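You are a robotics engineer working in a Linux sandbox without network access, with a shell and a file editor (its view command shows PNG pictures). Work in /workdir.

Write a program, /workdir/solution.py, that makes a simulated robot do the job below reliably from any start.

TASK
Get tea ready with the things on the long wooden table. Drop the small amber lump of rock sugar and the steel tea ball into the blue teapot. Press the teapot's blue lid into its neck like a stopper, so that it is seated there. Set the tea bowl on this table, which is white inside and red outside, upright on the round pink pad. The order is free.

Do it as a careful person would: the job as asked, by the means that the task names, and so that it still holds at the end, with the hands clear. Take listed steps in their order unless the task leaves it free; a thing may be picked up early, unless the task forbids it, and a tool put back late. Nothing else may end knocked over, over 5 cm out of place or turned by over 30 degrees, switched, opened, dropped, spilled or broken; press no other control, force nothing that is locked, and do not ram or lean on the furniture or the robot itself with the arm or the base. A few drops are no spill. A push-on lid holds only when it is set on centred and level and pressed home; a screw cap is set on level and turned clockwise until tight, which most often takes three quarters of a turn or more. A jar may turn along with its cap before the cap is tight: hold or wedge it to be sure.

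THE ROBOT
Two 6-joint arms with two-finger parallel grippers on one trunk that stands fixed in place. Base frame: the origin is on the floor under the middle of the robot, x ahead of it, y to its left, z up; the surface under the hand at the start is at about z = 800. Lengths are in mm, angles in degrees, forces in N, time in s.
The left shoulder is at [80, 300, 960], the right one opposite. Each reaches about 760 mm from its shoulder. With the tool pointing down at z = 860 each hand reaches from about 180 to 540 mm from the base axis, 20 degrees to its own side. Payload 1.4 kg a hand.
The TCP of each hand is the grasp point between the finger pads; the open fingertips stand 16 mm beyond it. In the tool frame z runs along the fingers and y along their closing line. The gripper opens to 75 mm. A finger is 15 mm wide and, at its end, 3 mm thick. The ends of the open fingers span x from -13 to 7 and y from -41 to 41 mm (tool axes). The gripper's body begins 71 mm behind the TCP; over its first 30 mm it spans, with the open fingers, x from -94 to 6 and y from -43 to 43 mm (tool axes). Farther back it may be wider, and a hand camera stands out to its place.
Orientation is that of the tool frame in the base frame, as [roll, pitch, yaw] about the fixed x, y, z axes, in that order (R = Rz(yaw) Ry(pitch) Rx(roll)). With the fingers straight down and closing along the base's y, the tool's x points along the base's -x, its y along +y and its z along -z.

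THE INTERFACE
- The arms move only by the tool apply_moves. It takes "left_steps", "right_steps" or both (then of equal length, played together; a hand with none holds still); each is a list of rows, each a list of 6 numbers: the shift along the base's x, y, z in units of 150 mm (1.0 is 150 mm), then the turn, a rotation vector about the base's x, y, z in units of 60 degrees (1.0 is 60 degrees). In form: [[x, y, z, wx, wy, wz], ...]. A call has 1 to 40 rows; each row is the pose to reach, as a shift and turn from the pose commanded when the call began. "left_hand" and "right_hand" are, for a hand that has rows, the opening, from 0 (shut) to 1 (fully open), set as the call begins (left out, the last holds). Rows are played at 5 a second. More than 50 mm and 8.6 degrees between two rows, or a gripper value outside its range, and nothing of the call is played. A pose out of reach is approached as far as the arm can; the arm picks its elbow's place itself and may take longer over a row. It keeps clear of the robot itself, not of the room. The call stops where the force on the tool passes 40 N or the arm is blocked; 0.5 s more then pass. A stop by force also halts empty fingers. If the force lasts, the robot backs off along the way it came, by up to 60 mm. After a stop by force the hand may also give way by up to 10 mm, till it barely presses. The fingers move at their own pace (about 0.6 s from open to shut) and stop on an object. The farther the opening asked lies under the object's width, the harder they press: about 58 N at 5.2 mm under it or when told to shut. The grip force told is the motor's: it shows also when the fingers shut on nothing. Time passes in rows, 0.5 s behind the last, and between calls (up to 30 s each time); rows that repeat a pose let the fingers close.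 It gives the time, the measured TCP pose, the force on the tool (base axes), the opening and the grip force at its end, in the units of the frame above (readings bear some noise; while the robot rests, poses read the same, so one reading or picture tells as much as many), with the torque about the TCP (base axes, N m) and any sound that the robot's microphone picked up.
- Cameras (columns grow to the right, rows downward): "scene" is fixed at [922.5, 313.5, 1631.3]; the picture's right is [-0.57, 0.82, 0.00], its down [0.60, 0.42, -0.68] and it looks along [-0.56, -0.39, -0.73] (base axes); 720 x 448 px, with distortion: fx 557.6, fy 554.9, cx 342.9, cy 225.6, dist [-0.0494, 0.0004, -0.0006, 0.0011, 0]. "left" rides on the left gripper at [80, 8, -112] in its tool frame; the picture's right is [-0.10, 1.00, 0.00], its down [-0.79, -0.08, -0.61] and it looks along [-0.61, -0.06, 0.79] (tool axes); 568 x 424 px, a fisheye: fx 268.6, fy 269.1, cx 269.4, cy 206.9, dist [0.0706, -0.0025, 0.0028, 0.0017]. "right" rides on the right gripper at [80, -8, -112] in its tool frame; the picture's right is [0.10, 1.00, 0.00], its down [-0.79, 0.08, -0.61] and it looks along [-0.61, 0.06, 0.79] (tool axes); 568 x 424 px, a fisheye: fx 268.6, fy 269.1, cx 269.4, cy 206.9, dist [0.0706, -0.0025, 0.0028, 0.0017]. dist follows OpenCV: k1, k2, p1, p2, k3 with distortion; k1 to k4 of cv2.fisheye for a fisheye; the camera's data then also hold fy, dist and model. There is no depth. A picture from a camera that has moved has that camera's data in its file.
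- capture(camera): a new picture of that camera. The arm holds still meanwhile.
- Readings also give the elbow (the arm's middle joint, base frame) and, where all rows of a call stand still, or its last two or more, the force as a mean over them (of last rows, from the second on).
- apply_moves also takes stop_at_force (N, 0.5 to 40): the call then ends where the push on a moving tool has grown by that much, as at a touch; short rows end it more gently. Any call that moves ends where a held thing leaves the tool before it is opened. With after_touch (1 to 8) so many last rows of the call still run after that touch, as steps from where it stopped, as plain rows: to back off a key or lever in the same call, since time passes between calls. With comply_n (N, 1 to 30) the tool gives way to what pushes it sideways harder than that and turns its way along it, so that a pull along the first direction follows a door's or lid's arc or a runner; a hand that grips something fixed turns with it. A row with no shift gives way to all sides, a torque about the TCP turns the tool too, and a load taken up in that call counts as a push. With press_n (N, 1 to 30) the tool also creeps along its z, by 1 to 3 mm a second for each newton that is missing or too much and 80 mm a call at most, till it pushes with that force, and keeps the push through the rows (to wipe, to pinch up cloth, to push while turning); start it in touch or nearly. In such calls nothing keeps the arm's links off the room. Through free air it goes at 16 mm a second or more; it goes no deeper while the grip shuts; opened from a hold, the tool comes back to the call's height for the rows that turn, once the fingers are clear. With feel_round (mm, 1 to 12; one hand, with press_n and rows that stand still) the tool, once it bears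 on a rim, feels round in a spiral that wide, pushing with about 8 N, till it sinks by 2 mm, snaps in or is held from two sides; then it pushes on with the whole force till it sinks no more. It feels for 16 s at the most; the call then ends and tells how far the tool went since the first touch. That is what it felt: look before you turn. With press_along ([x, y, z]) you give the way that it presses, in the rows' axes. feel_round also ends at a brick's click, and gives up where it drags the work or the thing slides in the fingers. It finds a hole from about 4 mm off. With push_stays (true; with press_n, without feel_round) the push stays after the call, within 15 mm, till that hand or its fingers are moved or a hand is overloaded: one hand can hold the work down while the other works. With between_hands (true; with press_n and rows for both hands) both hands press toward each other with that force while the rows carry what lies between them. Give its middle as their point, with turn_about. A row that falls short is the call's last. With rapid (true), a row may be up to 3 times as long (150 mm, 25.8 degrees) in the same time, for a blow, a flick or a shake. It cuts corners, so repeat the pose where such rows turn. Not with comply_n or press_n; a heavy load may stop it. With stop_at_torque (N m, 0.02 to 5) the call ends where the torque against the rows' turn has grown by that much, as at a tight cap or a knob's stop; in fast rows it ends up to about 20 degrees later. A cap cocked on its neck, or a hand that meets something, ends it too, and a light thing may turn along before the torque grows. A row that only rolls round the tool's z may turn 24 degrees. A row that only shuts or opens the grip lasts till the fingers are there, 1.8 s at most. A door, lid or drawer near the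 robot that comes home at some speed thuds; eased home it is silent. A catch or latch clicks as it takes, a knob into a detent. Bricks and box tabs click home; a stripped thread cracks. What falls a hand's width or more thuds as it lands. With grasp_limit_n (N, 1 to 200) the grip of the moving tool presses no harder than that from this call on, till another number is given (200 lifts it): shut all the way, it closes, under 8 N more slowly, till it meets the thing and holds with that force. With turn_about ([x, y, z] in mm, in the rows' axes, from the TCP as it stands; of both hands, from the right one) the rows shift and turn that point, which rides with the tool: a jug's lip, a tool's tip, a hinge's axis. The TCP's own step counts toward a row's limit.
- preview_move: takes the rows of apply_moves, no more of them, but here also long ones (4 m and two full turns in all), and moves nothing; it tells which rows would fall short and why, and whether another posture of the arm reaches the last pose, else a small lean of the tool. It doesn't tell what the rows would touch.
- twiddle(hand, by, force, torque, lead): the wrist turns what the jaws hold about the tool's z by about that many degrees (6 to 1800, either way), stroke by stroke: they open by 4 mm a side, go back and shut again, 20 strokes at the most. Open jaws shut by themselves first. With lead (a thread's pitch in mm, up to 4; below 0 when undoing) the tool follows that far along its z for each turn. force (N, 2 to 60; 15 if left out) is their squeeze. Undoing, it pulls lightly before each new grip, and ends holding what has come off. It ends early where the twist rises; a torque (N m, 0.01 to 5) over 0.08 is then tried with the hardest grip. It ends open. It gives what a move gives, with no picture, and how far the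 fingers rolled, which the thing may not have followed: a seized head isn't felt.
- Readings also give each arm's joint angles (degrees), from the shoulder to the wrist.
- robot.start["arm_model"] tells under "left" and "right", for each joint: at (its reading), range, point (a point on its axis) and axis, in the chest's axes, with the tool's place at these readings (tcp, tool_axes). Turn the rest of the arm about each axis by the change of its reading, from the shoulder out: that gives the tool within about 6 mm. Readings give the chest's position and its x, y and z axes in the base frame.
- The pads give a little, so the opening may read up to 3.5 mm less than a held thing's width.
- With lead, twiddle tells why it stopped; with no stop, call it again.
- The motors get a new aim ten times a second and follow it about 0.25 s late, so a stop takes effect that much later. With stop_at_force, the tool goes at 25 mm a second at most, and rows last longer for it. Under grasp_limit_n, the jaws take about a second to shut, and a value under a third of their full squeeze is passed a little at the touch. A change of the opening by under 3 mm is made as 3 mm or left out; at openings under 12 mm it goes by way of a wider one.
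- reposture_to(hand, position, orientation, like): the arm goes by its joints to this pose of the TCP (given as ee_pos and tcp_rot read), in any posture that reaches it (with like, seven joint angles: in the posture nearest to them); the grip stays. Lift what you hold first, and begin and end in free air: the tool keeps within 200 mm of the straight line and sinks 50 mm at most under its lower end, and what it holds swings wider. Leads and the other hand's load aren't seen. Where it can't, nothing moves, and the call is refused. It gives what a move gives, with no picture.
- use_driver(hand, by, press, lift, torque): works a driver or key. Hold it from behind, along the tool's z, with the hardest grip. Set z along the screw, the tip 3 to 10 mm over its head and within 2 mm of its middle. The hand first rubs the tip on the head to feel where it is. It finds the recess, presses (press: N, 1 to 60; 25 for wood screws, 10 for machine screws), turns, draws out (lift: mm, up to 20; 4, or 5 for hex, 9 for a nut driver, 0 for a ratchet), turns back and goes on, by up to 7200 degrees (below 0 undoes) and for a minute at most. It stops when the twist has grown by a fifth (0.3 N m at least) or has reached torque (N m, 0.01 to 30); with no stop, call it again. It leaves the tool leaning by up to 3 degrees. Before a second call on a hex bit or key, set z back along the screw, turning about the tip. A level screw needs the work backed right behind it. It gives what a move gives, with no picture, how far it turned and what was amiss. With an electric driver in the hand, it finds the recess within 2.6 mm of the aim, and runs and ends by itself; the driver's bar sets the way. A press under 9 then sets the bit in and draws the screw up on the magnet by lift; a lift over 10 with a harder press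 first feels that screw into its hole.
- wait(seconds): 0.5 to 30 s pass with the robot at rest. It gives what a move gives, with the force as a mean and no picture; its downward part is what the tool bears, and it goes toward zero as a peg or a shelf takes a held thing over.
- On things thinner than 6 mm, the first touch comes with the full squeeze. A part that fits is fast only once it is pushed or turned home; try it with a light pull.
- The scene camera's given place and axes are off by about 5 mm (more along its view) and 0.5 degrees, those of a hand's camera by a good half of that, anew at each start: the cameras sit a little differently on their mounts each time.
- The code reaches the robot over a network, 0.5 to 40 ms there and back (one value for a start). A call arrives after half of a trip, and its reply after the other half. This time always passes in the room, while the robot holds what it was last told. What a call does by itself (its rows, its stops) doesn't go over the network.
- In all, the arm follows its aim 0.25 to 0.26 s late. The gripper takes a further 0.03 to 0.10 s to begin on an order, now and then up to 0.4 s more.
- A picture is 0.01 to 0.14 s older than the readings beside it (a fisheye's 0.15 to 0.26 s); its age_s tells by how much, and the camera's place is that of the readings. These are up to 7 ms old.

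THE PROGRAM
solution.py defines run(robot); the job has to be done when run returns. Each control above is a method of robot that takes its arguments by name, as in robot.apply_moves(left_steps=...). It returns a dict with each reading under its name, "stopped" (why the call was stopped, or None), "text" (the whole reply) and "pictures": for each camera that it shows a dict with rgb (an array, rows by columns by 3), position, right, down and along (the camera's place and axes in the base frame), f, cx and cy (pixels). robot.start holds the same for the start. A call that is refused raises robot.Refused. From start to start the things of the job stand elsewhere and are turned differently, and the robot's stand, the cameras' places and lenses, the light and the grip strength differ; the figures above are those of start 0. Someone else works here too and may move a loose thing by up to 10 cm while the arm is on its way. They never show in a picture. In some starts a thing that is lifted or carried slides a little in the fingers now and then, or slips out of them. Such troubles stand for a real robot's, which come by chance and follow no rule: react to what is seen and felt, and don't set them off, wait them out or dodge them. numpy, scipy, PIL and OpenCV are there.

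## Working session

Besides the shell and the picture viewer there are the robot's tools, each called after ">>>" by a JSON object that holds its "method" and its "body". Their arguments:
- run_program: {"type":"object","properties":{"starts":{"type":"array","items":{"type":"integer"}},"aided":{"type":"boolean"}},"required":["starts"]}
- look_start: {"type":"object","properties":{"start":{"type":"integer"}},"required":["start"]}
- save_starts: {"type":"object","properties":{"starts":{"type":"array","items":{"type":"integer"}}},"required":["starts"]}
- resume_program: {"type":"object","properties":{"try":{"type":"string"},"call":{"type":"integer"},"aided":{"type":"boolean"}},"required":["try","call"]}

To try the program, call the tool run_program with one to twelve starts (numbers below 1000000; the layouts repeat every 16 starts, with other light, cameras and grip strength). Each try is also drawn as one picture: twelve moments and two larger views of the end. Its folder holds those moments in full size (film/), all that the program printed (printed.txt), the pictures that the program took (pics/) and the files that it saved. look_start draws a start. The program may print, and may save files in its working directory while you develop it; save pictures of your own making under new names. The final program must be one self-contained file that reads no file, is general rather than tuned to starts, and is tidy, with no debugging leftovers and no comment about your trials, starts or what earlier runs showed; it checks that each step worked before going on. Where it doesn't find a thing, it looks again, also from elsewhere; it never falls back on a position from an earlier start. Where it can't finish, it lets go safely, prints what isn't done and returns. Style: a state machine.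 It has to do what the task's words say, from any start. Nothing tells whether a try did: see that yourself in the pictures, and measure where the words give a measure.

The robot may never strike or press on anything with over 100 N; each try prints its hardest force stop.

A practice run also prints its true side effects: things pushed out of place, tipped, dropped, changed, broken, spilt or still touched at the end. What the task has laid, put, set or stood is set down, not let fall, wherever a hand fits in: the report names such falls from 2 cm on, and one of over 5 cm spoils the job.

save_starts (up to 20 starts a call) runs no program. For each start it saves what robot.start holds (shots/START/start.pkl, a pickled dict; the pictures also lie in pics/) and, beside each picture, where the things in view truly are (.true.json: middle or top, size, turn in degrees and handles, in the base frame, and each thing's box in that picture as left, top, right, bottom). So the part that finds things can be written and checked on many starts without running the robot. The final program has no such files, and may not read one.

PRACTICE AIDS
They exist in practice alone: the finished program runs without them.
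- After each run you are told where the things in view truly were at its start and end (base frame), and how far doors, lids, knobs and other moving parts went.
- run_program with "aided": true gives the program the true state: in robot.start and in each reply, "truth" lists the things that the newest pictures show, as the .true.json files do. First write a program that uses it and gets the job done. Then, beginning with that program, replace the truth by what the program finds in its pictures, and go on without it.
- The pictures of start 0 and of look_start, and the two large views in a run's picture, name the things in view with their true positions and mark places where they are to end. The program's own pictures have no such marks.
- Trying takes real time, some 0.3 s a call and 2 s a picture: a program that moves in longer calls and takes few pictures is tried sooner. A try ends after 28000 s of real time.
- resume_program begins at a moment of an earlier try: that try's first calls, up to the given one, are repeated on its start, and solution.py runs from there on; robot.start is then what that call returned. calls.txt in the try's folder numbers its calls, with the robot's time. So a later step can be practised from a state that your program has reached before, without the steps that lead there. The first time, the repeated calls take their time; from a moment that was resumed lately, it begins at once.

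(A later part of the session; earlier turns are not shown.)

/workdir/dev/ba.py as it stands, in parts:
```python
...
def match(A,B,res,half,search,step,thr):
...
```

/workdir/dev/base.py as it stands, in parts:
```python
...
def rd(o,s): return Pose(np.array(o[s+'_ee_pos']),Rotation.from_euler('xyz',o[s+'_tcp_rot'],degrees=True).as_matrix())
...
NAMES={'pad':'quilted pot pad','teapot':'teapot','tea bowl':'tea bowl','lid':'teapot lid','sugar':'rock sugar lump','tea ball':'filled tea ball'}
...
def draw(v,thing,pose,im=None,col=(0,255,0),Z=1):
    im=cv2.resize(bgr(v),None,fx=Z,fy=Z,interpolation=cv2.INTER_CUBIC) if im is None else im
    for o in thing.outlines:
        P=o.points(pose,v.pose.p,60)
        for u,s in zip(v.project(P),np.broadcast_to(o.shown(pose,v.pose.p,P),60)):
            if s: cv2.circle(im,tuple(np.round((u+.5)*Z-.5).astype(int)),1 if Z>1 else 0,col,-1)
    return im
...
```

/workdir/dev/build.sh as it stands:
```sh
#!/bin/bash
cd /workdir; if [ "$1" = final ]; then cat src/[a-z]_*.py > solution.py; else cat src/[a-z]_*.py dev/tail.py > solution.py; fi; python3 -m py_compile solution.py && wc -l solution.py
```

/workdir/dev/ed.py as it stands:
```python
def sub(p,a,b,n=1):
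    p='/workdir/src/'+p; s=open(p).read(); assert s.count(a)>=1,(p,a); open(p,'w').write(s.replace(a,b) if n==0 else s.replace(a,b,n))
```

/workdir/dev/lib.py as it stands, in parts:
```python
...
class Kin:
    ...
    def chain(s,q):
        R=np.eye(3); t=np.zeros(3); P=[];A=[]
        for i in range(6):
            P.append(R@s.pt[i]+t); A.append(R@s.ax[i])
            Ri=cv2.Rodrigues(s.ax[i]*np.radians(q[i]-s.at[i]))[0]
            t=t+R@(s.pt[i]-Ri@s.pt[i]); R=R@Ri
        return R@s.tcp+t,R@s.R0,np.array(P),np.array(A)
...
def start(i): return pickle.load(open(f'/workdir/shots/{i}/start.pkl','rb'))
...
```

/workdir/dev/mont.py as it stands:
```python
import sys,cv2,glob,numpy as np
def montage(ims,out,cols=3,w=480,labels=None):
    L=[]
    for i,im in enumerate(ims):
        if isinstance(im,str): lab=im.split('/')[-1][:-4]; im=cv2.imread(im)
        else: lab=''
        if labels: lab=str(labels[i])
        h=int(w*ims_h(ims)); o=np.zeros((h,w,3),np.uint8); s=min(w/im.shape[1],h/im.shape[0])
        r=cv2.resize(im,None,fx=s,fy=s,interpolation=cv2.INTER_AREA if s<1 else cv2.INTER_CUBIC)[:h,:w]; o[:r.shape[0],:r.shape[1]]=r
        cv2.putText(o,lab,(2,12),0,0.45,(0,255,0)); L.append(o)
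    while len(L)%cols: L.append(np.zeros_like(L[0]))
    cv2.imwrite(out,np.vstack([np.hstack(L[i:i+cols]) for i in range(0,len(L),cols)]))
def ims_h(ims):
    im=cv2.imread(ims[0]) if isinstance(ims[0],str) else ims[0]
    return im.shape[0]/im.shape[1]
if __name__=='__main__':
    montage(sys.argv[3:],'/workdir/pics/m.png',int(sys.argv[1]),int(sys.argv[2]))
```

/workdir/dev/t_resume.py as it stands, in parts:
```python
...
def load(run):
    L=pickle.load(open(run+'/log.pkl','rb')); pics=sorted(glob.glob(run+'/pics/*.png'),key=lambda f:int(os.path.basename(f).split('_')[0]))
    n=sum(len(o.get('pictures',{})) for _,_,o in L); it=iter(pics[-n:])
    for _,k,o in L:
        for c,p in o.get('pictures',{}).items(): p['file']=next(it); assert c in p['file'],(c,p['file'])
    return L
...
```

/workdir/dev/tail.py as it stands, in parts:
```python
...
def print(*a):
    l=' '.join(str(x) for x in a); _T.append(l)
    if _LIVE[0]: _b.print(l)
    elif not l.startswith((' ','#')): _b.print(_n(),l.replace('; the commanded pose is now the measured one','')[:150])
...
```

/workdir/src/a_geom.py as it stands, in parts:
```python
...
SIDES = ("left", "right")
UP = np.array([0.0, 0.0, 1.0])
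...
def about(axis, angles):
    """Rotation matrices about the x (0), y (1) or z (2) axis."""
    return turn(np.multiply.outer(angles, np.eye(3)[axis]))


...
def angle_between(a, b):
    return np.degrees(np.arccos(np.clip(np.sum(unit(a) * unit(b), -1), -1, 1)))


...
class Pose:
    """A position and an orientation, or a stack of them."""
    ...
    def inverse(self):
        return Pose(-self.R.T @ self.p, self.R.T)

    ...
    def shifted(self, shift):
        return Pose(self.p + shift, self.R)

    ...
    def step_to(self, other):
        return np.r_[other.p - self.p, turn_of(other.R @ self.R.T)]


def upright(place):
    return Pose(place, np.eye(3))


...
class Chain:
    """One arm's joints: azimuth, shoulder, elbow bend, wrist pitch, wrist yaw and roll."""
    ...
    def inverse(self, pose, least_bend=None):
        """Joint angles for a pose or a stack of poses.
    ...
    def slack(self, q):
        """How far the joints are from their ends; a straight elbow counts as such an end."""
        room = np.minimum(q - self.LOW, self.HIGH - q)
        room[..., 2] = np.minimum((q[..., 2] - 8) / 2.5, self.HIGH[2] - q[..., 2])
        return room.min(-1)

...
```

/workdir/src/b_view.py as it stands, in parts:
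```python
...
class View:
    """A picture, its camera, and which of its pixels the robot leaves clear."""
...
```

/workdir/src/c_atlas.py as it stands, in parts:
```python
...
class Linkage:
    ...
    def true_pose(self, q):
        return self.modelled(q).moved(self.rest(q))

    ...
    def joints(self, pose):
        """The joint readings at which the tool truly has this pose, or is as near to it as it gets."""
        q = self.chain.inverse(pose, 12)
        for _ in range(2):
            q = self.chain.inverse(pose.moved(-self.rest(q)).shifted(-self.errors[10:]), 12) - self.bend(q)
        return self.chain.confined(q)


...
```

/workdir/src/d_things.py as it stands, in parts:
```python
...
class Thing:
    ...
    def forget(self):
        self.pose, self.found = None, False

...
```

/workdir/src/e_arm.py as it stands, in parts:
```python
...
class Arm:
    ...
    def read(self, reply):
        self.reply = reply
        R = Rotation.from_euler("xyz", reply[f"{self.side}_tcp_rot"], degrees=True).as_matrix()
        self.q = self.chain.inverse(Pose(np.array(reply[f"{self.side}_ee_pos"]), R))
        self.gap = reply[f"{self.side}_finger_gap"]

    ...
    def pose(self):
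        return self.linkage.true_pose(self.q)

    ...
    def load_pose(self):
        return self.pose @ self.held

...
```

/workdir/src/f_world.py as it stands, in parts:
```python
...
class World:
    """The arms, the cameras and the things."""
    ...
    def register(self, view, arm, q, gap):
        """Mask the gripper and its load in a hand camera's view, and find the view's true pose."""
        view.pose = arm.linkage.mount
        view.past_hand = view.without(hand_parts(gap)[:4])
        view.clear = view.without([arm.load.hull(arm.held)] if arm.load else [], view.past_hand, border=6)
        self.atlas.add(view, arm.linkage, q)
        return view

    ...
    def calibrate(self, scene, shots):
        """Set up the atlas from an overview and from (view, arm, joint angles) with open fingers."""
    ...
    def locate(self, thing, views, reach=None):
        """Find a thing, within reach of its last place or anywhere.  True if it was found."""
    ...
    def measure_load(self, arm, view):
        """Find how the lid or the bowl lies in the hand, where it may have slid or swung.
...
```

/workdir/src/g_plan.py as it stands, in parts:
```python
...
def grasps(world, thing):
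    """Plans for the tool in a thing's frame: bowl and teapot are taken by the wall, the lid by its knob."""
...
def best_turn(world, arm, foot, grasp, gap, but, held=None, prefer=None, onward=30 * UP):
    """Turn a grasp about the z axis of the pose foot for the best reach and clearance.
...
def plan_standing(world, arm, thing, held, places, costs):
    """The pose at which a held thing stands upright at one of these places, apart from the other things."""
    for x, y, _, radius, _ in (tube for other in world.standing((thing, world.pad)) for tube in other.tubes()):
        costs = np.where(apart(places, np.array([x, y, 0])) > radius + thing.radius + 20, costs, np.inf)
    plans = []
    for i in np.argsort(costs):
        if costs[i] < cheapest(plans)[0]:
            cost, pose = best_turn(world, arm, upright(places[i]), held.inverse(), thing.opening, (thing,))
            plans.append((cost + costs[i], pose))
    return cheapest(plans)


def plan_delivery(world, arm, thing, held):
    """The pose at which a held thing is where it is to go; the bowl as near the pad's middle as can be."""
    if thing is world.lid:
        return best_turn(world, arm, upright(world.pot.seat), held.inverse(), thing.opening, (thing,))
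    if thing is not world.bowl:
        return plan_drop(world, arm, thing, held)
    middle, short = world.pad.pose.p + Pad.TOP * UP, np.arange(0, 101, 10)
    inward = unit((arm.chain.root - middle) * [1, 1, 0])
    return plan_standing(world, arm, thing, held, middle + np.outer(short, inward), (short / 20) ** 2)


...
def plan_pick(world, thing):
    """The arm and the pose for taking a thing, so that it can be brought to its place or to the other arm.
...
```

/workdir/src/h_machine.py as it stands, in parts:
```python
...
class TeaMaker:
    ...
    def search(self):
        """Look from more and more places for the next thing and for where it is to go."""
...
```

```bash
cd /workdir; cat > dev/offline.py <<'E'
# re-registers the pictures of a run that has no log: python3 dev/offline.py run start first_lid_picture last
exec(open('/workdir/dev/base.py').read())
import os
run,num,a,b=sys.argv[1],sys.argv[2],int(sys.argv[3]),int(sys.argv[4])
st=pickle.load(open('/workdir/shots/%s/start.pkl'%num,'rb'))
class R: start=st
def pic(f): return dict(json.load(open(f[:-3]+'json')),rgb=cv2.imread(f)[...,::-1].copy())
w=World(R); arms=dict(zip(SIDES,w.arms)); nominal={s:arms[s].linkage.mount for s in SIDES}
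files=[f for f in sorted(glob.glob(run+'/pics/*.png')) if not os.path.basename(f).startswith('000')]
def shot(f):
    s=f[:-4].split('_')[-1]; v=View(pic(f)); return v,arms[s],arms[s].chain.inverse(v.given@nominal[s].inverse())
scene=View(pic(files[4])); views=w.calibrate(scene,[shot(f) for f in files[:4]])
for t in w.things: w.locate(t,views+[scene]); print(t.name,t.pose.p)
held=None
for f in files[5:]:
    n=int(os.path.basename(f)[:3])
    if 'scene' in f or n>b: continue
    v,arm,q=shot(f); arm.q=q
    if n>=a and arm.load is None:
        arm.load,arm.held=w.lid,grasp.inverse()@w.lid.pose; w.lid.forget()
    before=arm.linkage.true_pose(q)
    w.register(v,arm,q,20 if n>=a else 50); grasp=arm.pose
    if n>=a-12: print(os.path.basename(f),'q',q,'slack %.1f'%arm.chain.slack(q.copy()),'look',before.step_to(arm.pose),'tcp',arm.pose.p,'lean %.1f'%angle_between(arm.pose.R[:,2],-UP))
    if a-12<=n<a: w.locate(w.lid,[v],130)
    if n>=a:
        w.locate(w.pot,[v],130); h=arm.held; w.measure_load(arm,v)
        print('    pot',w.pot.pose.p,'lid-seat',arm.load_pose.p-w.pot.seat,'axis',arm.load_pose.R[:,2],'tilt %.1f'%arm.load_pose.tilt,'dheld',h.step_to(arm.held))
        im=draw(v,w.pot,w.pot.pose,Z=2); draw(v,w.lid,arm.load_pose,im,(0,255,255),Z=2); cv2.imwrite('/workdir/pics/off_%03d.png'%n,im)
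E
python3 dev/offline.py runs/059_start5022 5022 93 116
```

```text
pad [745.28  89.36 801.11]
teapot [485.48  87.26 800.69]
tea bowl [319.47  54.97 800.32]
lid [ 472.26 -169.3   801.05]
sugar [634.13 344.02 799.89]
tea ball [331.92 193.97 799.5 ]
082_right.png q [ 17.14   4.91 107.1   33.3    0.12  -2.87] slack 39.6 look [ 0.03 -0.    2.58  0.06 -0.11  0.11] tcp [ 422.46 -186.94  914.12] lean 38.4
084_right.png q [ 17.35  13.07 106.93  25.77   0.2   -2.45] slack 39.6 look [-0.83 -0.7  -1.29 -0.02  0.05  0.  ] tcp [ 440.78 -180.23  875.67] lean 37.9
088_right.png q [ 17.87  21.76 103.72  20.27   1.13  -1.6 ] slack 38.3 look [-0.8   0.38 -1.39 -0.1   0.11  0.16] tcp [ 464.15 -170.55  843.46] lean 37.8
093_right.png q [17.71 17.87 99.7  27.74  1.09 -1.64] slack 36.7 look [ 0.34  1.15  0.69 -0.08 -0.01  0.15] tcp [ 467.33 -169.65  880.1 ] lean 38.2
    pot [483.92  84.17 800.65] lid-seat [ -14.93 -252.83  -67.52] axis [-0.03 -0.01  1.  ] tilt 1.7 dheld [ 2.63  0.83 -0.8  -0.12 -1.26  0.13]
095_right.png q [42.36 57.33  8.6  81.71  0.68 -2.38] slack 0.2 look [ 0. -0.  0.  0. -0. -0.] tcp [481.78  84.39 991.7 ] lean 35.9
    pot [483.92  84.17 800.65] lid-seat [-1.29  1.62 43.65] axis [-0. -0.  1.] tilt 0.3 dheld [-0.9  -0.06  1.13  0.08 -0.89 -0.1 ]
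100_right.png q [42.56 52.49 22.85 72.53  0.79 -2.18] slack 5.9 look [-4.37  1.48 -6.97 -0.45  0.22  0.19] tcp [475.72  86.82 962.9 ] lean 35.2
    pot [483.94  88.31 801.21] lid-seat [-10.59  -1.92  16.29] axis [0.03 0.01 1.  ] tilt 2.1 dheld [ 1.31  1.08 -3.39 -0.81  1.41  0.56]
106_right.png q [42.29 52.32 23.64 70.97  1.03 -2.78] slack 6.3 look [-2.16  3.32  0.21  0.11  0.1   0.39] tcp [479.02  89.83 962.83] lean 36.1
    pot [484.02  89.04 801.62] lid-seat [-8.68 -1.16 17.33] axis [0.03 0.01 1.  ] tilt 1.9 dheld [ 1.23  0.2  -2.82 -0.24  0.82  0.16]
116_right.png q [41.91 55.24 14.11 79.96  2.07 -4.09] slack 2.4 look [-1.3  -2.72 -3.02 -0.38 -0.02  0.05] tcp [476.29  74.81 973.01] lean 33.5
    pot [486.21  89.37 800.98] lid-seat [-11.18 -14.7   29.36] axis [-0.06 -0.02  1.  ] tilt 3.7 dheld [-4.59  0.69  1.79  0.78 -7.68 -0.14]
```

```bash
cd /workdir; sed -n '/^class Chain/,/^def /p' src/a_geom.py | head -90; cat > /tmp/k.py <<'E'
exec(open('/workdir/dev/base.py').read())
import re
rows=[]
for tr in sorted(glob.glob('/workdir/runs/0[3-5]*/trace.txt')):
    run=tr[:-10]; T=open(tr).read().split('\n')
    L=pickle.load(open(run+'/log.pkl','rb'))
    num=int(run.split('start')[1])
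    st=[(int(re.match(r'#(\d+)',l).group(1)),l.split()[2],j) for j,l in enumerate(T) if re.match(r'#\d+ STATE',l)]
    for (a,s,j),(b,s2,j2) in zip(st,st[1:]):
        if s!='seat': continue
        mv=[(k,o) for n,k,o in L[a+1:b+1] if n=='apply_moves']
        if not mv: continue
        side='left' if 'left_steps' in mv[0][0] else 'right'
        ch=Chain(L[0][2],side); qs=[ch.inverse(rd(o,side)) for k,o in mv]
        loads=[l for l in T[j:j2] if ' load ' in l]; pots=[l for l in T[j:j2] if 'locate teapot' in l and 'True' in l]
        f=lambda l,pat: np.array(re.search(pat,l).group(1).split(),float)
        try: rel=[(f(l,r'at \[([^\]]*)\]')-f(p,r'True \[([^\]]*)\]')-[0,0,104]).round().astype(int).tolist() for l,p in zip(loads,pots)]
        except Exception as e: rel=None
        rows.append((qs[-1][2],run[14:],num%16,side[0],'elbow %.0f..%.0f'%(qs[0][2],qs[-1][2]),'slack %.1f %.1f'%(ch.slack(qs[0].copy()),ch.slack(qs[-1].copy())),len(mv),s2,rel))
for r in sorted(rows)[:45]: print(*r[1:])
print(len(rows)); print([ (r[1],r[4],r[7]) for r in rows if r[7]!='press'])
E
python3 /tmp/k.py
```

```text
class Chain:
    """One arm's joints: azimuth, shoulder, elbow bend, wrist pitch, wrist yaw and roll."""

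    LOW = np.array([-140.0, -80.0, 0.0, -74.0, -88.0, -118.0])
    HIGH = np.array([140.0, 118.0, 161.0, 101.5, 88.0, 118.0])
    MASSES = (1.4, 1.0, 0.8, 0.7)

    def __init__(self, start, side):
        model = start["arm_model"][side]
        points = np.array(model["point"]) + start["chest position"]
        tcp = np.array(model["tcp"]) + start["chest position"]
        tool = np.array(model["tool_axes"])
        root, shoulder, _, elbow, pitch, yaw, roll = points
        wrist = roll + tool[2] * ((yaw - roll) @ tool[2])
        self.root = np.array([root[0], root[1], shoulder[2]])
        self.offset = length((shoulder - root)[:2])
        self.links = (length(elbow - shoulder), length(pitch - elbow), length(wrist - pitch))
        self.tcp = tool @ (tcp - wrist)

    def skeleton(self, q):
        """The tool's pose, and a point on each joint's axis, and those axes."""
        swing = about(2, q[0])
        frames = [swing @ about(1, a) for a in np.cumsum(q[1:4])]
        points = [self.root, self.root + swing[:, 0] * self.offset]
        for frame, link in zip(frames, self.links):
            points.append(points[-1] + frame[:, 2] * link)
        R = frames[2] @ about(0, q[4]) @ about(2, q[5])
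        axes = [UP] + [swing[:, 1]] * 3 + [frames[2][:, 0], R[:, 2]]
        return Pose(points[-1] + R @ self.tcp, R), np.array(points + points[-1:]), np.array(axes)

    def forward(self, q):
        return self.skeleton(q)[0]

    def inverse(self, pose, least_bend=None):
        """Joint angles for a pose or a stack of poses.

        Out of reach the elbow's bend comes out below 0, or with least_bend the tool falls short.
        """
        wrist = pose.p - pose.R @ self.tcp - self.root
        azimuth = np.degrees(np.arctan2(wrist[..., 1], wrist[..., 0]))
        local = about(2, -azimuth) @ pose.R
        z = local[..., 2]
        pitch = np.degrees(np.arctan2(z[..., 0], z[..., 2])) % 360
        yaw = -np.degrees(np.arcsin(np.clip(z[..., 1], -1, 1)))
        rest = about(0, -yaw) @ about(1, -pitch) @ local
        roll = np.degrees(np.arctan2(rest[..., 1, 0], rest[..., 0, 0]))
        upper, fore, last = self.links
        out = length(wrist[..., :2]) - self.offset - last * np.sin(np.radians(pitch))
        high = wrist[..., 2] - last * np.cos(np.radians(pitch))
        cosine = (out ** 2 + high ** 2 - upper ** 2 - fore ** 2) / (2 * upper * fore)
        if least_bend:
            cosine = np.minimum(cosine, np.cos(np.radians(least_bend)))
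        bend = np.arccos(np.clip(cosine, -1, 1))
        shoulder = np.degrees(np.arctan2(out, high)
                              - np.arctan2(fore * np.sin(bend), upper + fore * np.cos(bend)))
        bend = np.degrees(bend) - 100 * np.maximum(cosine - 1, 0)
        return np.stack([azimuth, shoulder, bend, pitch - shoulder - bend, yaw, roll], -1)

    def confined(self, q):
        return np.clip(q, self.LOW + 1, self.HIGH - 1)

    def slack(self, q):
        """How far the joints are from their ends; a straight elbow counts as such an end."""
        room = np.minimum(q - self.LOW, self.HIGH - q)
        room[..., 2] = np.minimum((q[..., 2] - 8) / 2.5, self.HIGH[2] - q[..., 2])
        return room.min(-1)

    def weight_torques(self, q):
        """About what the arm's own weight puts on each joint, in N m."""
        tool, points, axes = self.skeleton(q)
        centres = (points[1:3].mean(0), points[2:4].mean(0), points[4], tool.place([-35, 0, -90]))
        torques = np.zeros(6)
        for last, mass, centre in zip((1, 2, 4, 5), self.MASSES, centres):
            lever = np.cross(centre - points[:last + 1], -UP)
            torques[:last + 1] += 9.81e-3 * mass * np.sum(lever * axes[:last + 1], -1)
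        return torques


034_start12 12 l elbow 20..20 slack 4.6 4.8 3 recover []
034_start5 5 r elbow 21..20 slack 5.1 4.9 3 recover []
031_start2 2 r elbow 21..22 slack 5.1 5.5 3 recover []
034_start0 0 l elbow 26..26 slack 7.2 7.2 3 recover []
031_start5 5 r elbow 27..27 slack 7.7 7.7 3 recover []
034_start1 1 r elbow 28..28 slack 3.8 4.4 3 recover []
048_start2 2 r elbow 29..30 slack 8.3 8.6 3 recover []
030_start62 14 r elbow 33..30 slack 10.1 8.9 13 press [[-33, -24, 48], [-4, -1, 24], [-2, -2, 18], [2, 1, 1]]
034_start3 3 r elbow 31..30 slack 9.0 8.9 3 recover []
039_start2010 10 r elbow 10..32 slack 1.0 9.5 11 press [[0, -2, 40], [-4, -4, 25], [-3, -1, 15], [-2, 1, 3]]
034_start12 12 l elbow 32..32 slack 9.5 9.6 3 recover []
031_start0 0 l elbow 14..33 slack 2.4 9.9 12 press [[-26, 13, 71], [-2, 2, 26], [-2, 2, 15], [2, 0, 3]]
049_start4003 3 r elbow 25..33 slack 6.9 10.1 13 press [[3, 1, 39], [0, 1, 26], [-1, 0, 15], [-1, -1, 6]]
031_start1 1 r elbow 33..34 slack 4.7 5.1 3 recover []
058_start5011 3 r elbow 21..35 slack 5.1 10.8 11 press [[7, 0, 38], [-3, -2, 22], [-1, 0, 15], [1, 2, 2]]
048_start14 14 r elbow 14..35 slack 2.5 10.8 12 press [[-11, 0, 35], [-1, 0, 29], [-2, -2, 16], [1, 0, 2]]
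039_start2010 10 r elbow 16..35 slack 3.3 10.9 13 press [[-1, -2, 33], [-4, -1, 24], [-3, -3, 15], [0, -2, 3]]
031_start7 7 l elbow 36..36 slack 11.1 11.3 3 recover []
035_start67 3 r elbow 25..40 slack 6.9 12.6 9 press [[4, -1, 40], [0, 1, 22], [-4, -2, 20], [0, 1, 2]]
034_start1 1 r elbow 34..40 slack 8.2 12.4 8 press [[1, 1, 35], [-1, -2, 25], [-2, 0, 15], [2, 3, 1]]
037_start74 10 r elbow 14..40 slack 2.3 13.0 10 press [[3, 1, 32], [-6, -1, 24], [-6, -7, 19], [-2, -1, 4]]
056_start5011 3 r elbow 16..41 slack 3.1 13.0 11 press [[2, 3, 40], [-2, 0, 22], [-2, -2, 14], [4, 3, 0]]
058_start4009 9 r elbow 23..42 slack 6.1 13.7 9 press [[7, -1, 40], [-3, -1, 22], [-2, 0, 16], [1, 1, 2]]
052_start4012 12 l elbow 27..43 slack 7.6 13.8 13 press [[0, -3, 43], [0, 0, 23], [-1, 2, 13], [0, 0, 5]]
038_start2003 3 r elbow 23..43 slack 6.1 14.0 10 press [[4, 2, 40], [-3, -1, 25], [-1, -1, 14], [1, 2, 1]]
037_start73 9 r elbow 19..43 slack 4.5 14.2 11 press [[3, -1, 39], [-5, -5, 25], [0, 0, 20], [2, 4, 1]]
042_start3004 12 l elbow 28..44 slack 8.2 14.3 6 press [[1, -1, 45], [-2, 2, 24], [-1, 0, 15], [1, -2, 3]]
034_start5 5 l elbow 26..44 slack 4.9 14.4 6 press [[3, -1, 30], [-1, 0, 22], [-3, 2, 16], [1, -2, 2]]
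039_start2009 9 r elbow 13..44 slack 2.0 14.4 14 press [[7, 1, 42], [-4, -4, 24], [-2, 0, 16], [4, 3, 2]]
052_start4009 9 r elbow 15..44 slack 2.8 14.5 12 press [[2, -3, 36], [-1, 0, 22], [-2, -3, 18], [1, 0, 1]]
037_start76 12 l elbow 30..44 slack 9.0 14.6 11 press [[1, -2, 43], [-1, 2, 27], [-2, 2, 16], [2, -2, 2]]
030_start60 12 l elbow 24..44 slack 4.6 14.6 6 press [[-18, 1, 74], [-2, 1, 28], [-1, 2, 15], [3, 0, 2]]
036_start1 1 r elbow 35..45 slack 8.7 14.6 7 press [[2, -1, 42], [0, 0, 23], [0, -1, 15], [1, 1, 3]]
043_start1 1 r elbow 31..46 slack 6.6 15.0 10 press [[1, 0, 44], [-1, -2, 28], [2, 0, 13], [0, 0, 4]]
058_start5017 9 r elbow 22..46 slack 5.7 15.1 14 press [[5, -2, 42], [-2, -2, 24], [-4, -1, 14], [0, 0, 2]]
045_start5 5 r elbow 26..46 slack 7.4 15.3 6 press [[4, 1, 39], [-2, -2, 23], [-2, -2, 17], [0, 3, 1]]
031_start12 12 l elbow 18..46 slack 0.5 15.4 8 press [[-18, 3, 73], [-2, 2, 28], [-1, 1, 15], [3, 0, 1]]
038_start2005 5 r elbow 28..46 slack 8.1 15.4 11 press [[6, -2, 42], [-2, -1, 24], [-2, 0, 14], [0, 2, 2]]
038_start2001 1 r elbow 29..47 slack 4.4 15.6 6 press [[0, 1, 46], [-1, 0, 25], [-1, 0, 14], [1, 1, 2]]
035_start69 5 r elbow 25..47 slack 6.9 15.6 7 press [[2, -6, 42], [0, -1, 23], [-2, 0, 16], [1, 3, 3]]
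049_start4001 1 r elbow 27..48 slack 2.9 15.9 8 press [[0, 2, 44], [-1, 0, 24], [-1, 0, 14], [0, 0, 2]]
049_start4005 5 r elbow 31..48 slack 9.3 16.0 7 press [[3, -2, 41], [-2, -1, 23], [-2, -1, 15], [1, 2, 1]]
056_start5012 4 r elbow 41..50 slack 13.1 16.7 9 press [[2, 0, 41], [-2, 2, 24], [-2, -1, 13], [1, -1, 2]]
036_start1 1 r elbow 50..50 slack 16.7 16.7 1 recover []
044_start3 3 l elbow 35..52 slack 10.9 17.7 5 press [[2, -8, 42], [-1, 1, 23], [-1, 2, 14], [1, 0, 1]]
101
[('031_start0', 'elbow 79..79', 'recover'), ('031_start1', 'elbow 33..34', 'recover'), ('031_start12', 'elbow 66..66', 'recover'), ('031_start2', 'elbow 21..22', 'recover'), ('031_start5', 'elbow 27..27', 'recover'), ('031_start7', 'elbow 36..36', 'recover'), ('034_start0', 'elbow 26..26', 'recover'), ('034_start1', 'elbow 28..28', 'recover'), ('034_start12', 'elbow 20..20', 'recover'), ('034_start12', 'elbow 32..32', 'recover'), ('034_start3', 'elbow 31..30', 'recover'), ('034_start5', 'elbow 21..20', 'recover'), ('034_start7', 'elbow 72..72', 'recover'), ('034_start7', 'elbow 75..75', 'recover'), ('036_start1', 'elbow 50..50', 'recover'), ('038_start2002', 'elbow 42..55', 'recover'), ('048_start11', 'elbow 62..62', 'recover'), ('048_start13', 'elbow 63..62', 'recover'), ('048_start14', 'elbow 66..66', 'recover'), ('048_start2', 'elbow 29..30', 'recover'), ('048_start6', 'elbow 74..74', 'recover'), ('048_start6', 'elbow 40..62', 'recover'), ('056_start5011', 'elbow 54..54', 'recover')]
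```

```bash
cd /workdir; cat > /tmp/l.py <<'E'
import sys; sys.argv=['x','runs/059_start5022','5022','93','80']
exec(open('/workdir/dev/offline.py').read())
w.sugar.forget(); w.ball.forget()
for arm in w.arms:
  print(arm.side, arm.linkage.errors)
  for extra,grasp in grasps(w,w.lid):
    cost,pose=best_turn(w,arm,w.lid.pose,grasp,w.lid.opening,(w.lid,))
    out=[]
    for up in (30,45):
        c,p=best_turn(w,arm,upright(w.pot.seat),grasp,w.lid.opening,(w.lid,),onward=up*UP)
        out.append('%.1f'%c+('' if p is None else ' q %s up42 %.0f'%(arm.linkage.joints(p).round(),arm.linkage.joints(p.shifted(42*UP))[2])))
    print('  lean %.0f extra %.1f pick %.1f'%(angle_between(grasp.R[:,2],-UP),extra,cost),out)
E
python3 /tmp/l.py
```

```text
pad [745.28  89.36 801.11]
teapot [485.48  87.26 800.69]
tea bowl [319.47  54.97 800.32]
lid [ 472.26 -169.3   801.05]
sugar [634.13 344.02 799.89]
tea ball [331.92 193.97 799.5 ]
left [ 0.47 -0.54 -0.01  1.02 -0.86 -1.81  0.05  0.04  0.12  0.06  1.1   0.19  0.37]
  lean 16 extra 0.4 pick inf ['17.2 q [ -17.   39.   50.   86.   16. -105.] up42 37', '17.2 q [ -17.   39.   50.   86.   16. -105.] up42 37']
  lean 8 extra 0.1 pick inf ['inf', 'inf']
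  lean 0 extra 0.0 pick inf ['inf', 'inf']
  lean 8 extra 0.1 pick inf ['inf', 'inf']
  lean 16 extra 0.4 pick inf ['6.1 q [-27.  43.  38.  82.   0.   0.] up42 19', '6.1 q [-27.  43.  38.  82.   0.   0.] up42 19']
  lean 22 extra 0.8 pick inf ['0.4 q [-27.  35.  52.  70.   0.   0.] up42 40', '0.5 q [-27.  35.  52.  70.   0.   0.] up42 40']
  lean 28 extra 1.4 pick inf ['0.3 q [-27.  28.  64.  59.   0.   0.] up42 53', '0.3 q [-27.  28.  64.  59.   0.   0.] up42 53']
  lean 33 extra 1.9 pick inf ['0.3 q [-27.  24.  72.  50.  -0.   0.] up42 63', '0.3 q [-27.  24.  72.  50.  -0.   0.] up42 63']
  lean 38 extra 2.5 pick 1.0 ['0.3 q [-27.  20.  80.  41.  -0.   0.] up42 71', '0.3 q [-27.  20.  80.  41.  -0.   0.] up42 71']
  lean 42 extra 3.1 pick 0.3 ['0.3 q [-27.  17.  86.  34.  -0.   0.] up42 78', '0.3 q [-27.  17.  86.  34.  -0.   0.] up42 78']
  lean 45 extra 3.5 pick 0.2 ['0.3 q [-28.  15.  90.  29.  -1.   0.] up42 82', '0.3 q [-28.  15.  90.  29.  -1.   0.] up42 82']
  lean 48 extra 4.0 pick 0.2 ['0.3 q [-28.  14.  94.  24.  -1.   0.] up42 86', '0.3 q [-28.  14.  94.  24.  -1.   0.] up42 86']
right [-0.46 -1.94  1.36 -3.31 -2.51 -0.22 -0.03  0.08  0.09  0.   -1.71 -0.56 -2.9 ]
  lean 16 extra 0.4 pick 0.9 ['inf', 'inf']
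  lean 8 extra 0.1 pick 0.9 ['inf', 'inf']
  lean 0 extra 0.0 pick 0.9 ['inf', 'inf']
  lean 8 extra 0.1 pick 0.1 ['inf', 'inf']
  lean 16 extra 0.4 pick 0.1 ['inf', 'inf']
  lean 22 extra 0.8 pick 0.1 ['inf', 'inf']
  lean 28 extra 1.4 pick 0.0 ['inf', 'inf']
  lean 33 extra 1.9 pick 0.0 ['inf', 'inf']
  lean 38 extra 2.5 pick 0.0 ['0.7 q [42. 48. 37. 61.  1. -2.] up42 21', '1.4 q [42. 48. 37. 61.  1. -2.] up42 21']
  lean 42 extra 3.1 pick 0.0 ['0.4 q [42. 43. 47. 51.  0. -2.] up42 35', '0.5 q [42. 43. 47. 51.  0. -2.] up42 35']
  lean 45 extra 3.5 pick 0.1 ['0.4 q [42. 40. 53. 45.  0. -2.] up42 43', '0.4 q [42. 40. 53. 45.  0. -2.] up42 43']
  lean 48 extra 4.0 pick 0.1 ['0.3 q [42. 38. 59. 39.  0. -2.] up42 50', '0.3 q [42. 38. 59. 39.  0. -2.] up42 50']
```

```bash
cd /workdir; grep -h "grip .* 48 ->" runs/0[3-5]*/trace.txt | awk '{print $NF}' | sort -n | uniq -c | tr '\n' ';'; echo; cat > /tmp/m.py <<'E'
exec(open('/workdir/dev/base.py').read())
import os
src=open('/workdir/src/g_plan.py').read()
for n in range(16):
    d=[x for x in range(n,6000,16) if os.path.exists('/workdir/shots/%d/start.pkl'%x)][0]
    st=pickle.load(open('/workdir/shots/%d/start.pkl'%d,'rb'))
    class R: start=st
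    w=World(R); T={}
    for f in glob.glob('/workdir/shots/%d/pics/*.true.json'%d):
        j=json.load(open(f)); j=j if isinstance(j,list) else j.get('things',j)
        for t in j: T[t['name']]=t
    for t in (w.pad,w.pot,w.bowl,w.lid):
        if NAMES[t.name] in T:
            m=T[NAMES[t.name]]; p=m.get('middle',m.get('top')); t.pose=Pose(np.array([p[0],p[1],800.]),about(2,90))
    if w.lid.pose is None or w.pot.pose is None: print(n,'missing'); continue
    out=[]
    for up in (30,45,55):
        exec(src.replace('held.inverse(), thing.opening, (thing,))\n    if thing is not world.bowl','held.inverse(), thing.opening, (thing,), onward=%d*UP)\n    if thing is not world.bowl'%up))
        c,(arm,pose)=plan_pick(w,w.lid); g=plan_delivery(w,arm,w.lid,pose.inverse()@w.lid.pose)[1]
        out.append('%s lean %2.0f cost %4.1f elbow %s'%(arm.side[0],angle_between(pose.R[:,2],-UP),c,'relay' if g is None else '%3.0f'%arm.linkage.joints(g)[2]))
    print('%2d'%n,' | '.join(out))
E
python3 /tmp/m.py
```

```text
      1 2;      1 11;      3 12;      7 13;      1 18;      3 19;     14 20;      6 21;      2 22;      1 23;      1 24;      2 25;      7 26;      7 27;      3 28;      1 30;      2 31;      4 32;      3 36;      5 37;      2 38;Traceback (most recent call last):
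  File "/tmp/m.py", line 14, in <module>
    m=T[NAMES[t.name]]; p=m.get('middle',m.get('top')); t.pose=Pose(np.array([p[0],p[1],800.]),about(2,90))
                                                                              ~^^^
TypeError: 'NoneType' object is not subscriptable
```

```bash
cd /workdir; python3 -c "
import json; print(json.dumps(json.load(open('/workdir/shots/5022/pics/000_scene.true.json')))[:600])"; sed -n '/def truth/,/^$/p' dev/lib.py
```

```text
{"time_s": 0.0, "things": [{"name": "rock sugar lump", "centre": [631.0, 336.0, 808.0], "size": [26.0, 19.0, 16.0], "yaw": -141.0, "tilt": 0, "foot_top_z": [800.0, 816.0], "box": [415, 174, 425, 181]}, {"name": "teapot", "centre": [481.0, 79.0, 858.0], "size": [239.0, 131.0, 116.0], "yaw": -88.0, "tilt": 0, "foot_top_z": [800.0, 916.0], "box": [319, 194, 379, 278]}, {"name": "filled tea ball", "centre": [330.0, 190.0, 832.0], "size": [40.0, 40.0, 64.0], "yaw": -114.0, "tilt": 0, "foot_top_z": [800.0, 864.0], "box": [285, 196, 303, 214]}, {"name": "teapot lid", "centre": [465.0, -172.0, 827.0],
def truth(i):
    seen={}
    for c in ['scene','left','right']:
        for t in json.load(open(f'/workdir/shots/{i}/pics/000_{c}.true.json'))['things']: seen.setdefault(t['name'],t)
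    return seen
def tool(az,lean,roll=0):
    "fingers leaning outward along azimuth az; roll about the fingers"
    return rv([0,0,az])@rv([0,-lean,0])@rv([0,0,roll])@DOWN
```

```bash
cd /workdir; sed -i "s/m.get('middle',m.get('top'))/m['centre']/" /tmp/m.py; python3 /tmp/m.py; grep -l "grip .* 48 -> .* lean 3[678]" runs/0[3-5]*/trace.txt | tr '\n' ' '
```

```text
 0 l lean 33 cost  2.8 elbow  65 | l lean 33 cost  2.8 elbow  65 | l lean 33 cost  2.8 elbow  65
 1 r lean 16 cost  1.2 elbow  54 | r lean 16 cost  1.2 elbow  54 | r lean 16 cost  1.2 elbow  54
 2 r lean 22 cost  1.4 elbow  64 | r lean 22 cost  1.4 elbow  64 | r lean 22 cost  1.4 elbow  64
 3 r lean 28 cost  1.9 elbow  46 | r lean 28 cost  2.1 elbow  46 | r lean 33 cost  2.4 elbow  57
 4 r lean 22 cost  1.2 elbow  58 | r lean 22 cost  1.3 elbow  58 | r lean 22 cost  1.3 elbow  58
 5 r lean 22 cost  1.4 elbow  47 | r lean 22 cost  1.5 elbow  47 | r lean 22 cost  1.8 elbow  47
 6 l lean 38 cost  3.2 elbow  99 | l lean 38 cost  3.2 elbow  99 | l lean 38 cost  3.2 elbow  99
 7 l lean 33 cost  2.7 elbow  99 | l lean 33 cost  2.7 elbow  99 | l lean 33 cost  2.7 elbow  99
 8 l lean 28 cost  2.4 elbow  67 | l lean 28 cost  2.4 elbow  67 | l lean 28 cost  2.4 elbow  67
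 9 r lean 28 cost  1.9 elbow  47 | r lean 28 cost  2.0 elbow  47 | r lean 28 cost  2.2 elbow  47
10 l lean 38 cost  3.1 elbow  97 | l lean 38 cost  3.1 elbow  97 | l lean 38 cost  3.1 elbow  97
11 l lean 28 cost  2.2 elbow  83 | l lean 28 cost  2.2 elbow  83 | l lean 28 cost  2.2 elbow  83
12 l lean 22 cost  1.3 elbow  53 | l lean 22 cost  1.4 elbow  53 | l lean 22 cost  1.4 elbow  53
13 r lean 22 cost  1.2 elbow  59 | r lean 22 cost  1.3 elbow  59 | r lean 22 cost  1.3 elbow  59
14 r lean 38 cost  3.1 elbow  45 | r lean 38 cost  3.2 elbow  45 | r lean 38 cost  3.4 elbow  45
15 l lean 33 cost  2.4 elbow  93 | l lean 33 cost  2.4 elbow  93 | l lean 33 cost  2.4 elbow  93
runs/030_start58/trace.txt runs/030_start62/trace.txt runs/035_start70/trace.txt runs/037_start74/trace.txt runs/039_start2006/trace.txt runs/039_start2010/trace.txt runs/042_start3014/trace.txt runs/048_start14/trace.txt runs/049_start4006/trace.txt runs/052_start4010/trace.txt 
```

```bash
cd /workdir; python3 - <<'E'
exec(open('/workdir/dev/ed.py').read())
sub('g_plan.py','''        return best_turn(world, arm, upright(world.pot.seat), held.inverse(), thing.opening, (thing,))
''','''        return best_turn(world, arm, upright(world.pot.seat), held.inverse(), thing.opening, (thing,), onward=45 * UP)
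''')
E
awk 'length>120' src/*.py; cat > dev/x_lean.py <<'E'
_grasps=grasps
def grasps(world,thing):
    g=_grasps(world,thing)
    return [x for x in g if angle_between(x[1].R[:,2],-UP)>40] if thing is world.lid and not thing.is_toppled else g
E
dev/build.sh; cat dev/x_lean.py >> solution.py
```

```text
1907 solution.py
```

>>> {"method": "run_program", "body": {"starts": [5022,5011,5017,5012,5020], "aided": true}}

```text
start 5022: the program ran to its end; ended at 226 s after 138 calls; force stops 0; side effects: none; picture: runs/061_start5022/film.png
truly, at the start (base frame, mm): rock sugar lump middle [631.0, 336.0, 808.0], turned -141.0 degrees; teapot middle [481.0, 79.0, 858.0], turned -88.0 degrees; filled tea ball middle [330.0, 190.0, 832.0], turned -114.0 degrees; teapot lid middle [465.0, -172.0, 827.0], turned -143.0 degrees; tea bowl middle [315.0, 53.0, 827.0], turned -3.0 degrees; quilted pot pad middle [740.0, 85.0, 807.0]
truly, at the end (base frame, mm): teapot middle [481.0, 79.0, 858.0], turned -88.0 degrees; teapot lid middle [481.0, 81.0, 931.0], turned -117.0 degrees; tea bowl middle [721.0, 83.0, 842.0], turned 14.0 degrees; quilted pot pad middle [740.0, 85.0, 807.0]
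#138 END calls 139 cpu 28 MB 303

start 5011: the program ran to its end; ended at 225 s after 131 calls; force stops 0; side effects: none; picture: runs/061_start5011/film.png
truly, at the start (base frame, mm): rock sugar lump middle [587.0, 213.0, 808.0], turned 61.0 degrees; teapot middle [446.0, 46.0, 858.0], turned 89.0 degrees; filled tea ball middle [477.0, 294.0, 832.0], turned -102.0 degrees; teapot lid middle [451.0, -220.0, 827.0], turned -122.0 degrees; tea bowl middle [290.0, 90.0, 827.0], turned 90.0 degrees; quilted pot pad middle [690.0, -15.0, 807.0]
truly, at the end (base frame, mm): rock sugar lump middle [412.0, 58.0, 818.0], turned 137.0 degrees; teapot middle [446.0, 46.0, 858.0], turned 89.0 degrees; filled tea ball middle [475.0, 18.0, 835.0], turned -139.0 degrees; teapot lid middle [445.0, 42.0, 931.0], turned -92.0 degrees; tea bowl middle [685.0, -17.0, 842.0], turned 35.0 degrees; quilted pot pad middle [690.0, -15.0, 807.0]
#131 END calls 132 cpu 29 MB 301

start 5017: the program ran to its end; ended at 236 s after 141 calls; force stops 0; side effects: none; picture: runs/061_start5017/film.png
truly, at the start (base frame, mm): rock sugar lump middle [476.0, 378.0, 808.0], turned 57.0 degrees; teapot middle [420.0, 69.0, 858.0], turned 90.0 degrees; filled tea ball middle [276.0, 220.0, 832.0], turned -25.0 degrees; teapot lid middle [490.0, -155.0, 827.0], turned 136.0 degrees; tea bowl middle [280.0, 99.0, 827.0], turned 89.0 degrees; quilted pot pad middle [690.0, 135.0, 807.0]
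truly, at the end (base frame, mm): teapot middle [421.0, 71.0, 858.0], turned 90.0 degrees; teapot lid middle [422.0, 68.0, 931.0], turned 161.0 degrees; tea bowl middle [666.0, 141.0, 842.0], turned 73.0 degrees; quilted pot pad middle [690.0, 135.0, 807.0]
#114 Setback: the tea bowl has moved
#141 END calls 142 cpu 30 MB 291

start 5012: the program ran to its end; ended at 265 s after 156 calls; force stops 0; side effects: none; picture: runs/061_start5012/film.png
truly, at the start (base frame, mm): rock sugar lump middle [656.0, 36.0, 808.0], turned 118.0 degrees; teapot middle [520.0, -254.0, 858.0], turned 90.0 degrees; filled tea ball middle [424.0, -67.0, 832.0], turned 21.0 degrees; teapot lid middle [416.0, -463.0, 827.0], turned -119.0 degrees; tea bowl middle [390.0, -258.0, 827.0], turned 90.0 degrees; quilted pot pad middle [790.0, -265.0, 807.0]
truly, at the end (base frame, mm): teapot middle [521.0, -254.0, 858.0], turned 90.0 degrees; teapot lid middle [523.0, -257.0, 931.0], turned -87.0 degrees; tea bowl middle [753.0, -263.0, 842.0], turned 139.0 degrees; quilted pot pad middle [790.0, -265.0, 807.0]
#113 Setback: the right arm has stopped: stopped in row 5 (right hand): the held thing left the tool
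#156 END calls 157 cpu 33 MB 345

start 5020: the program ran to its end; ended at 220 s after 130 calls; force stops 0; side effects: none; picture: runs/061_start5020/film.png
truly, at the start (base frame, mm): rock sugar lump middle [529.0, 464.0, 808.0], turned 42.0 degrees; teapot middle [520.0, 187.0, 858.0], turned 90.0 degrees; filled tea ball middle [496.0, 347.0, 832.0], turned -109.0 degrees; teapot lid middle [415.0, 12.0, 827.0], turned 178.0 degrees; tea bowl middle [390.0, 183.0, 827.0], turned 90.0 degrees; quilted pot pad middle [790.0, 235.0, 807.0]
truly, at the end (base frame, mm): teapot middle [521.0, 186.0, 858.0], turned 90.0 degrees; teapot lid middle [521.0, 183.0, 931.0], turned -163.0 degrees; tea bowl middle [740.0, 244.0, 842.0], turned 87.0 degrees; quilted pot pad middle [790.0, 235.0, 807.0]
#117 Setback: something holds the left hand back
#130 END calls 131 cpu 29 MB 287
```

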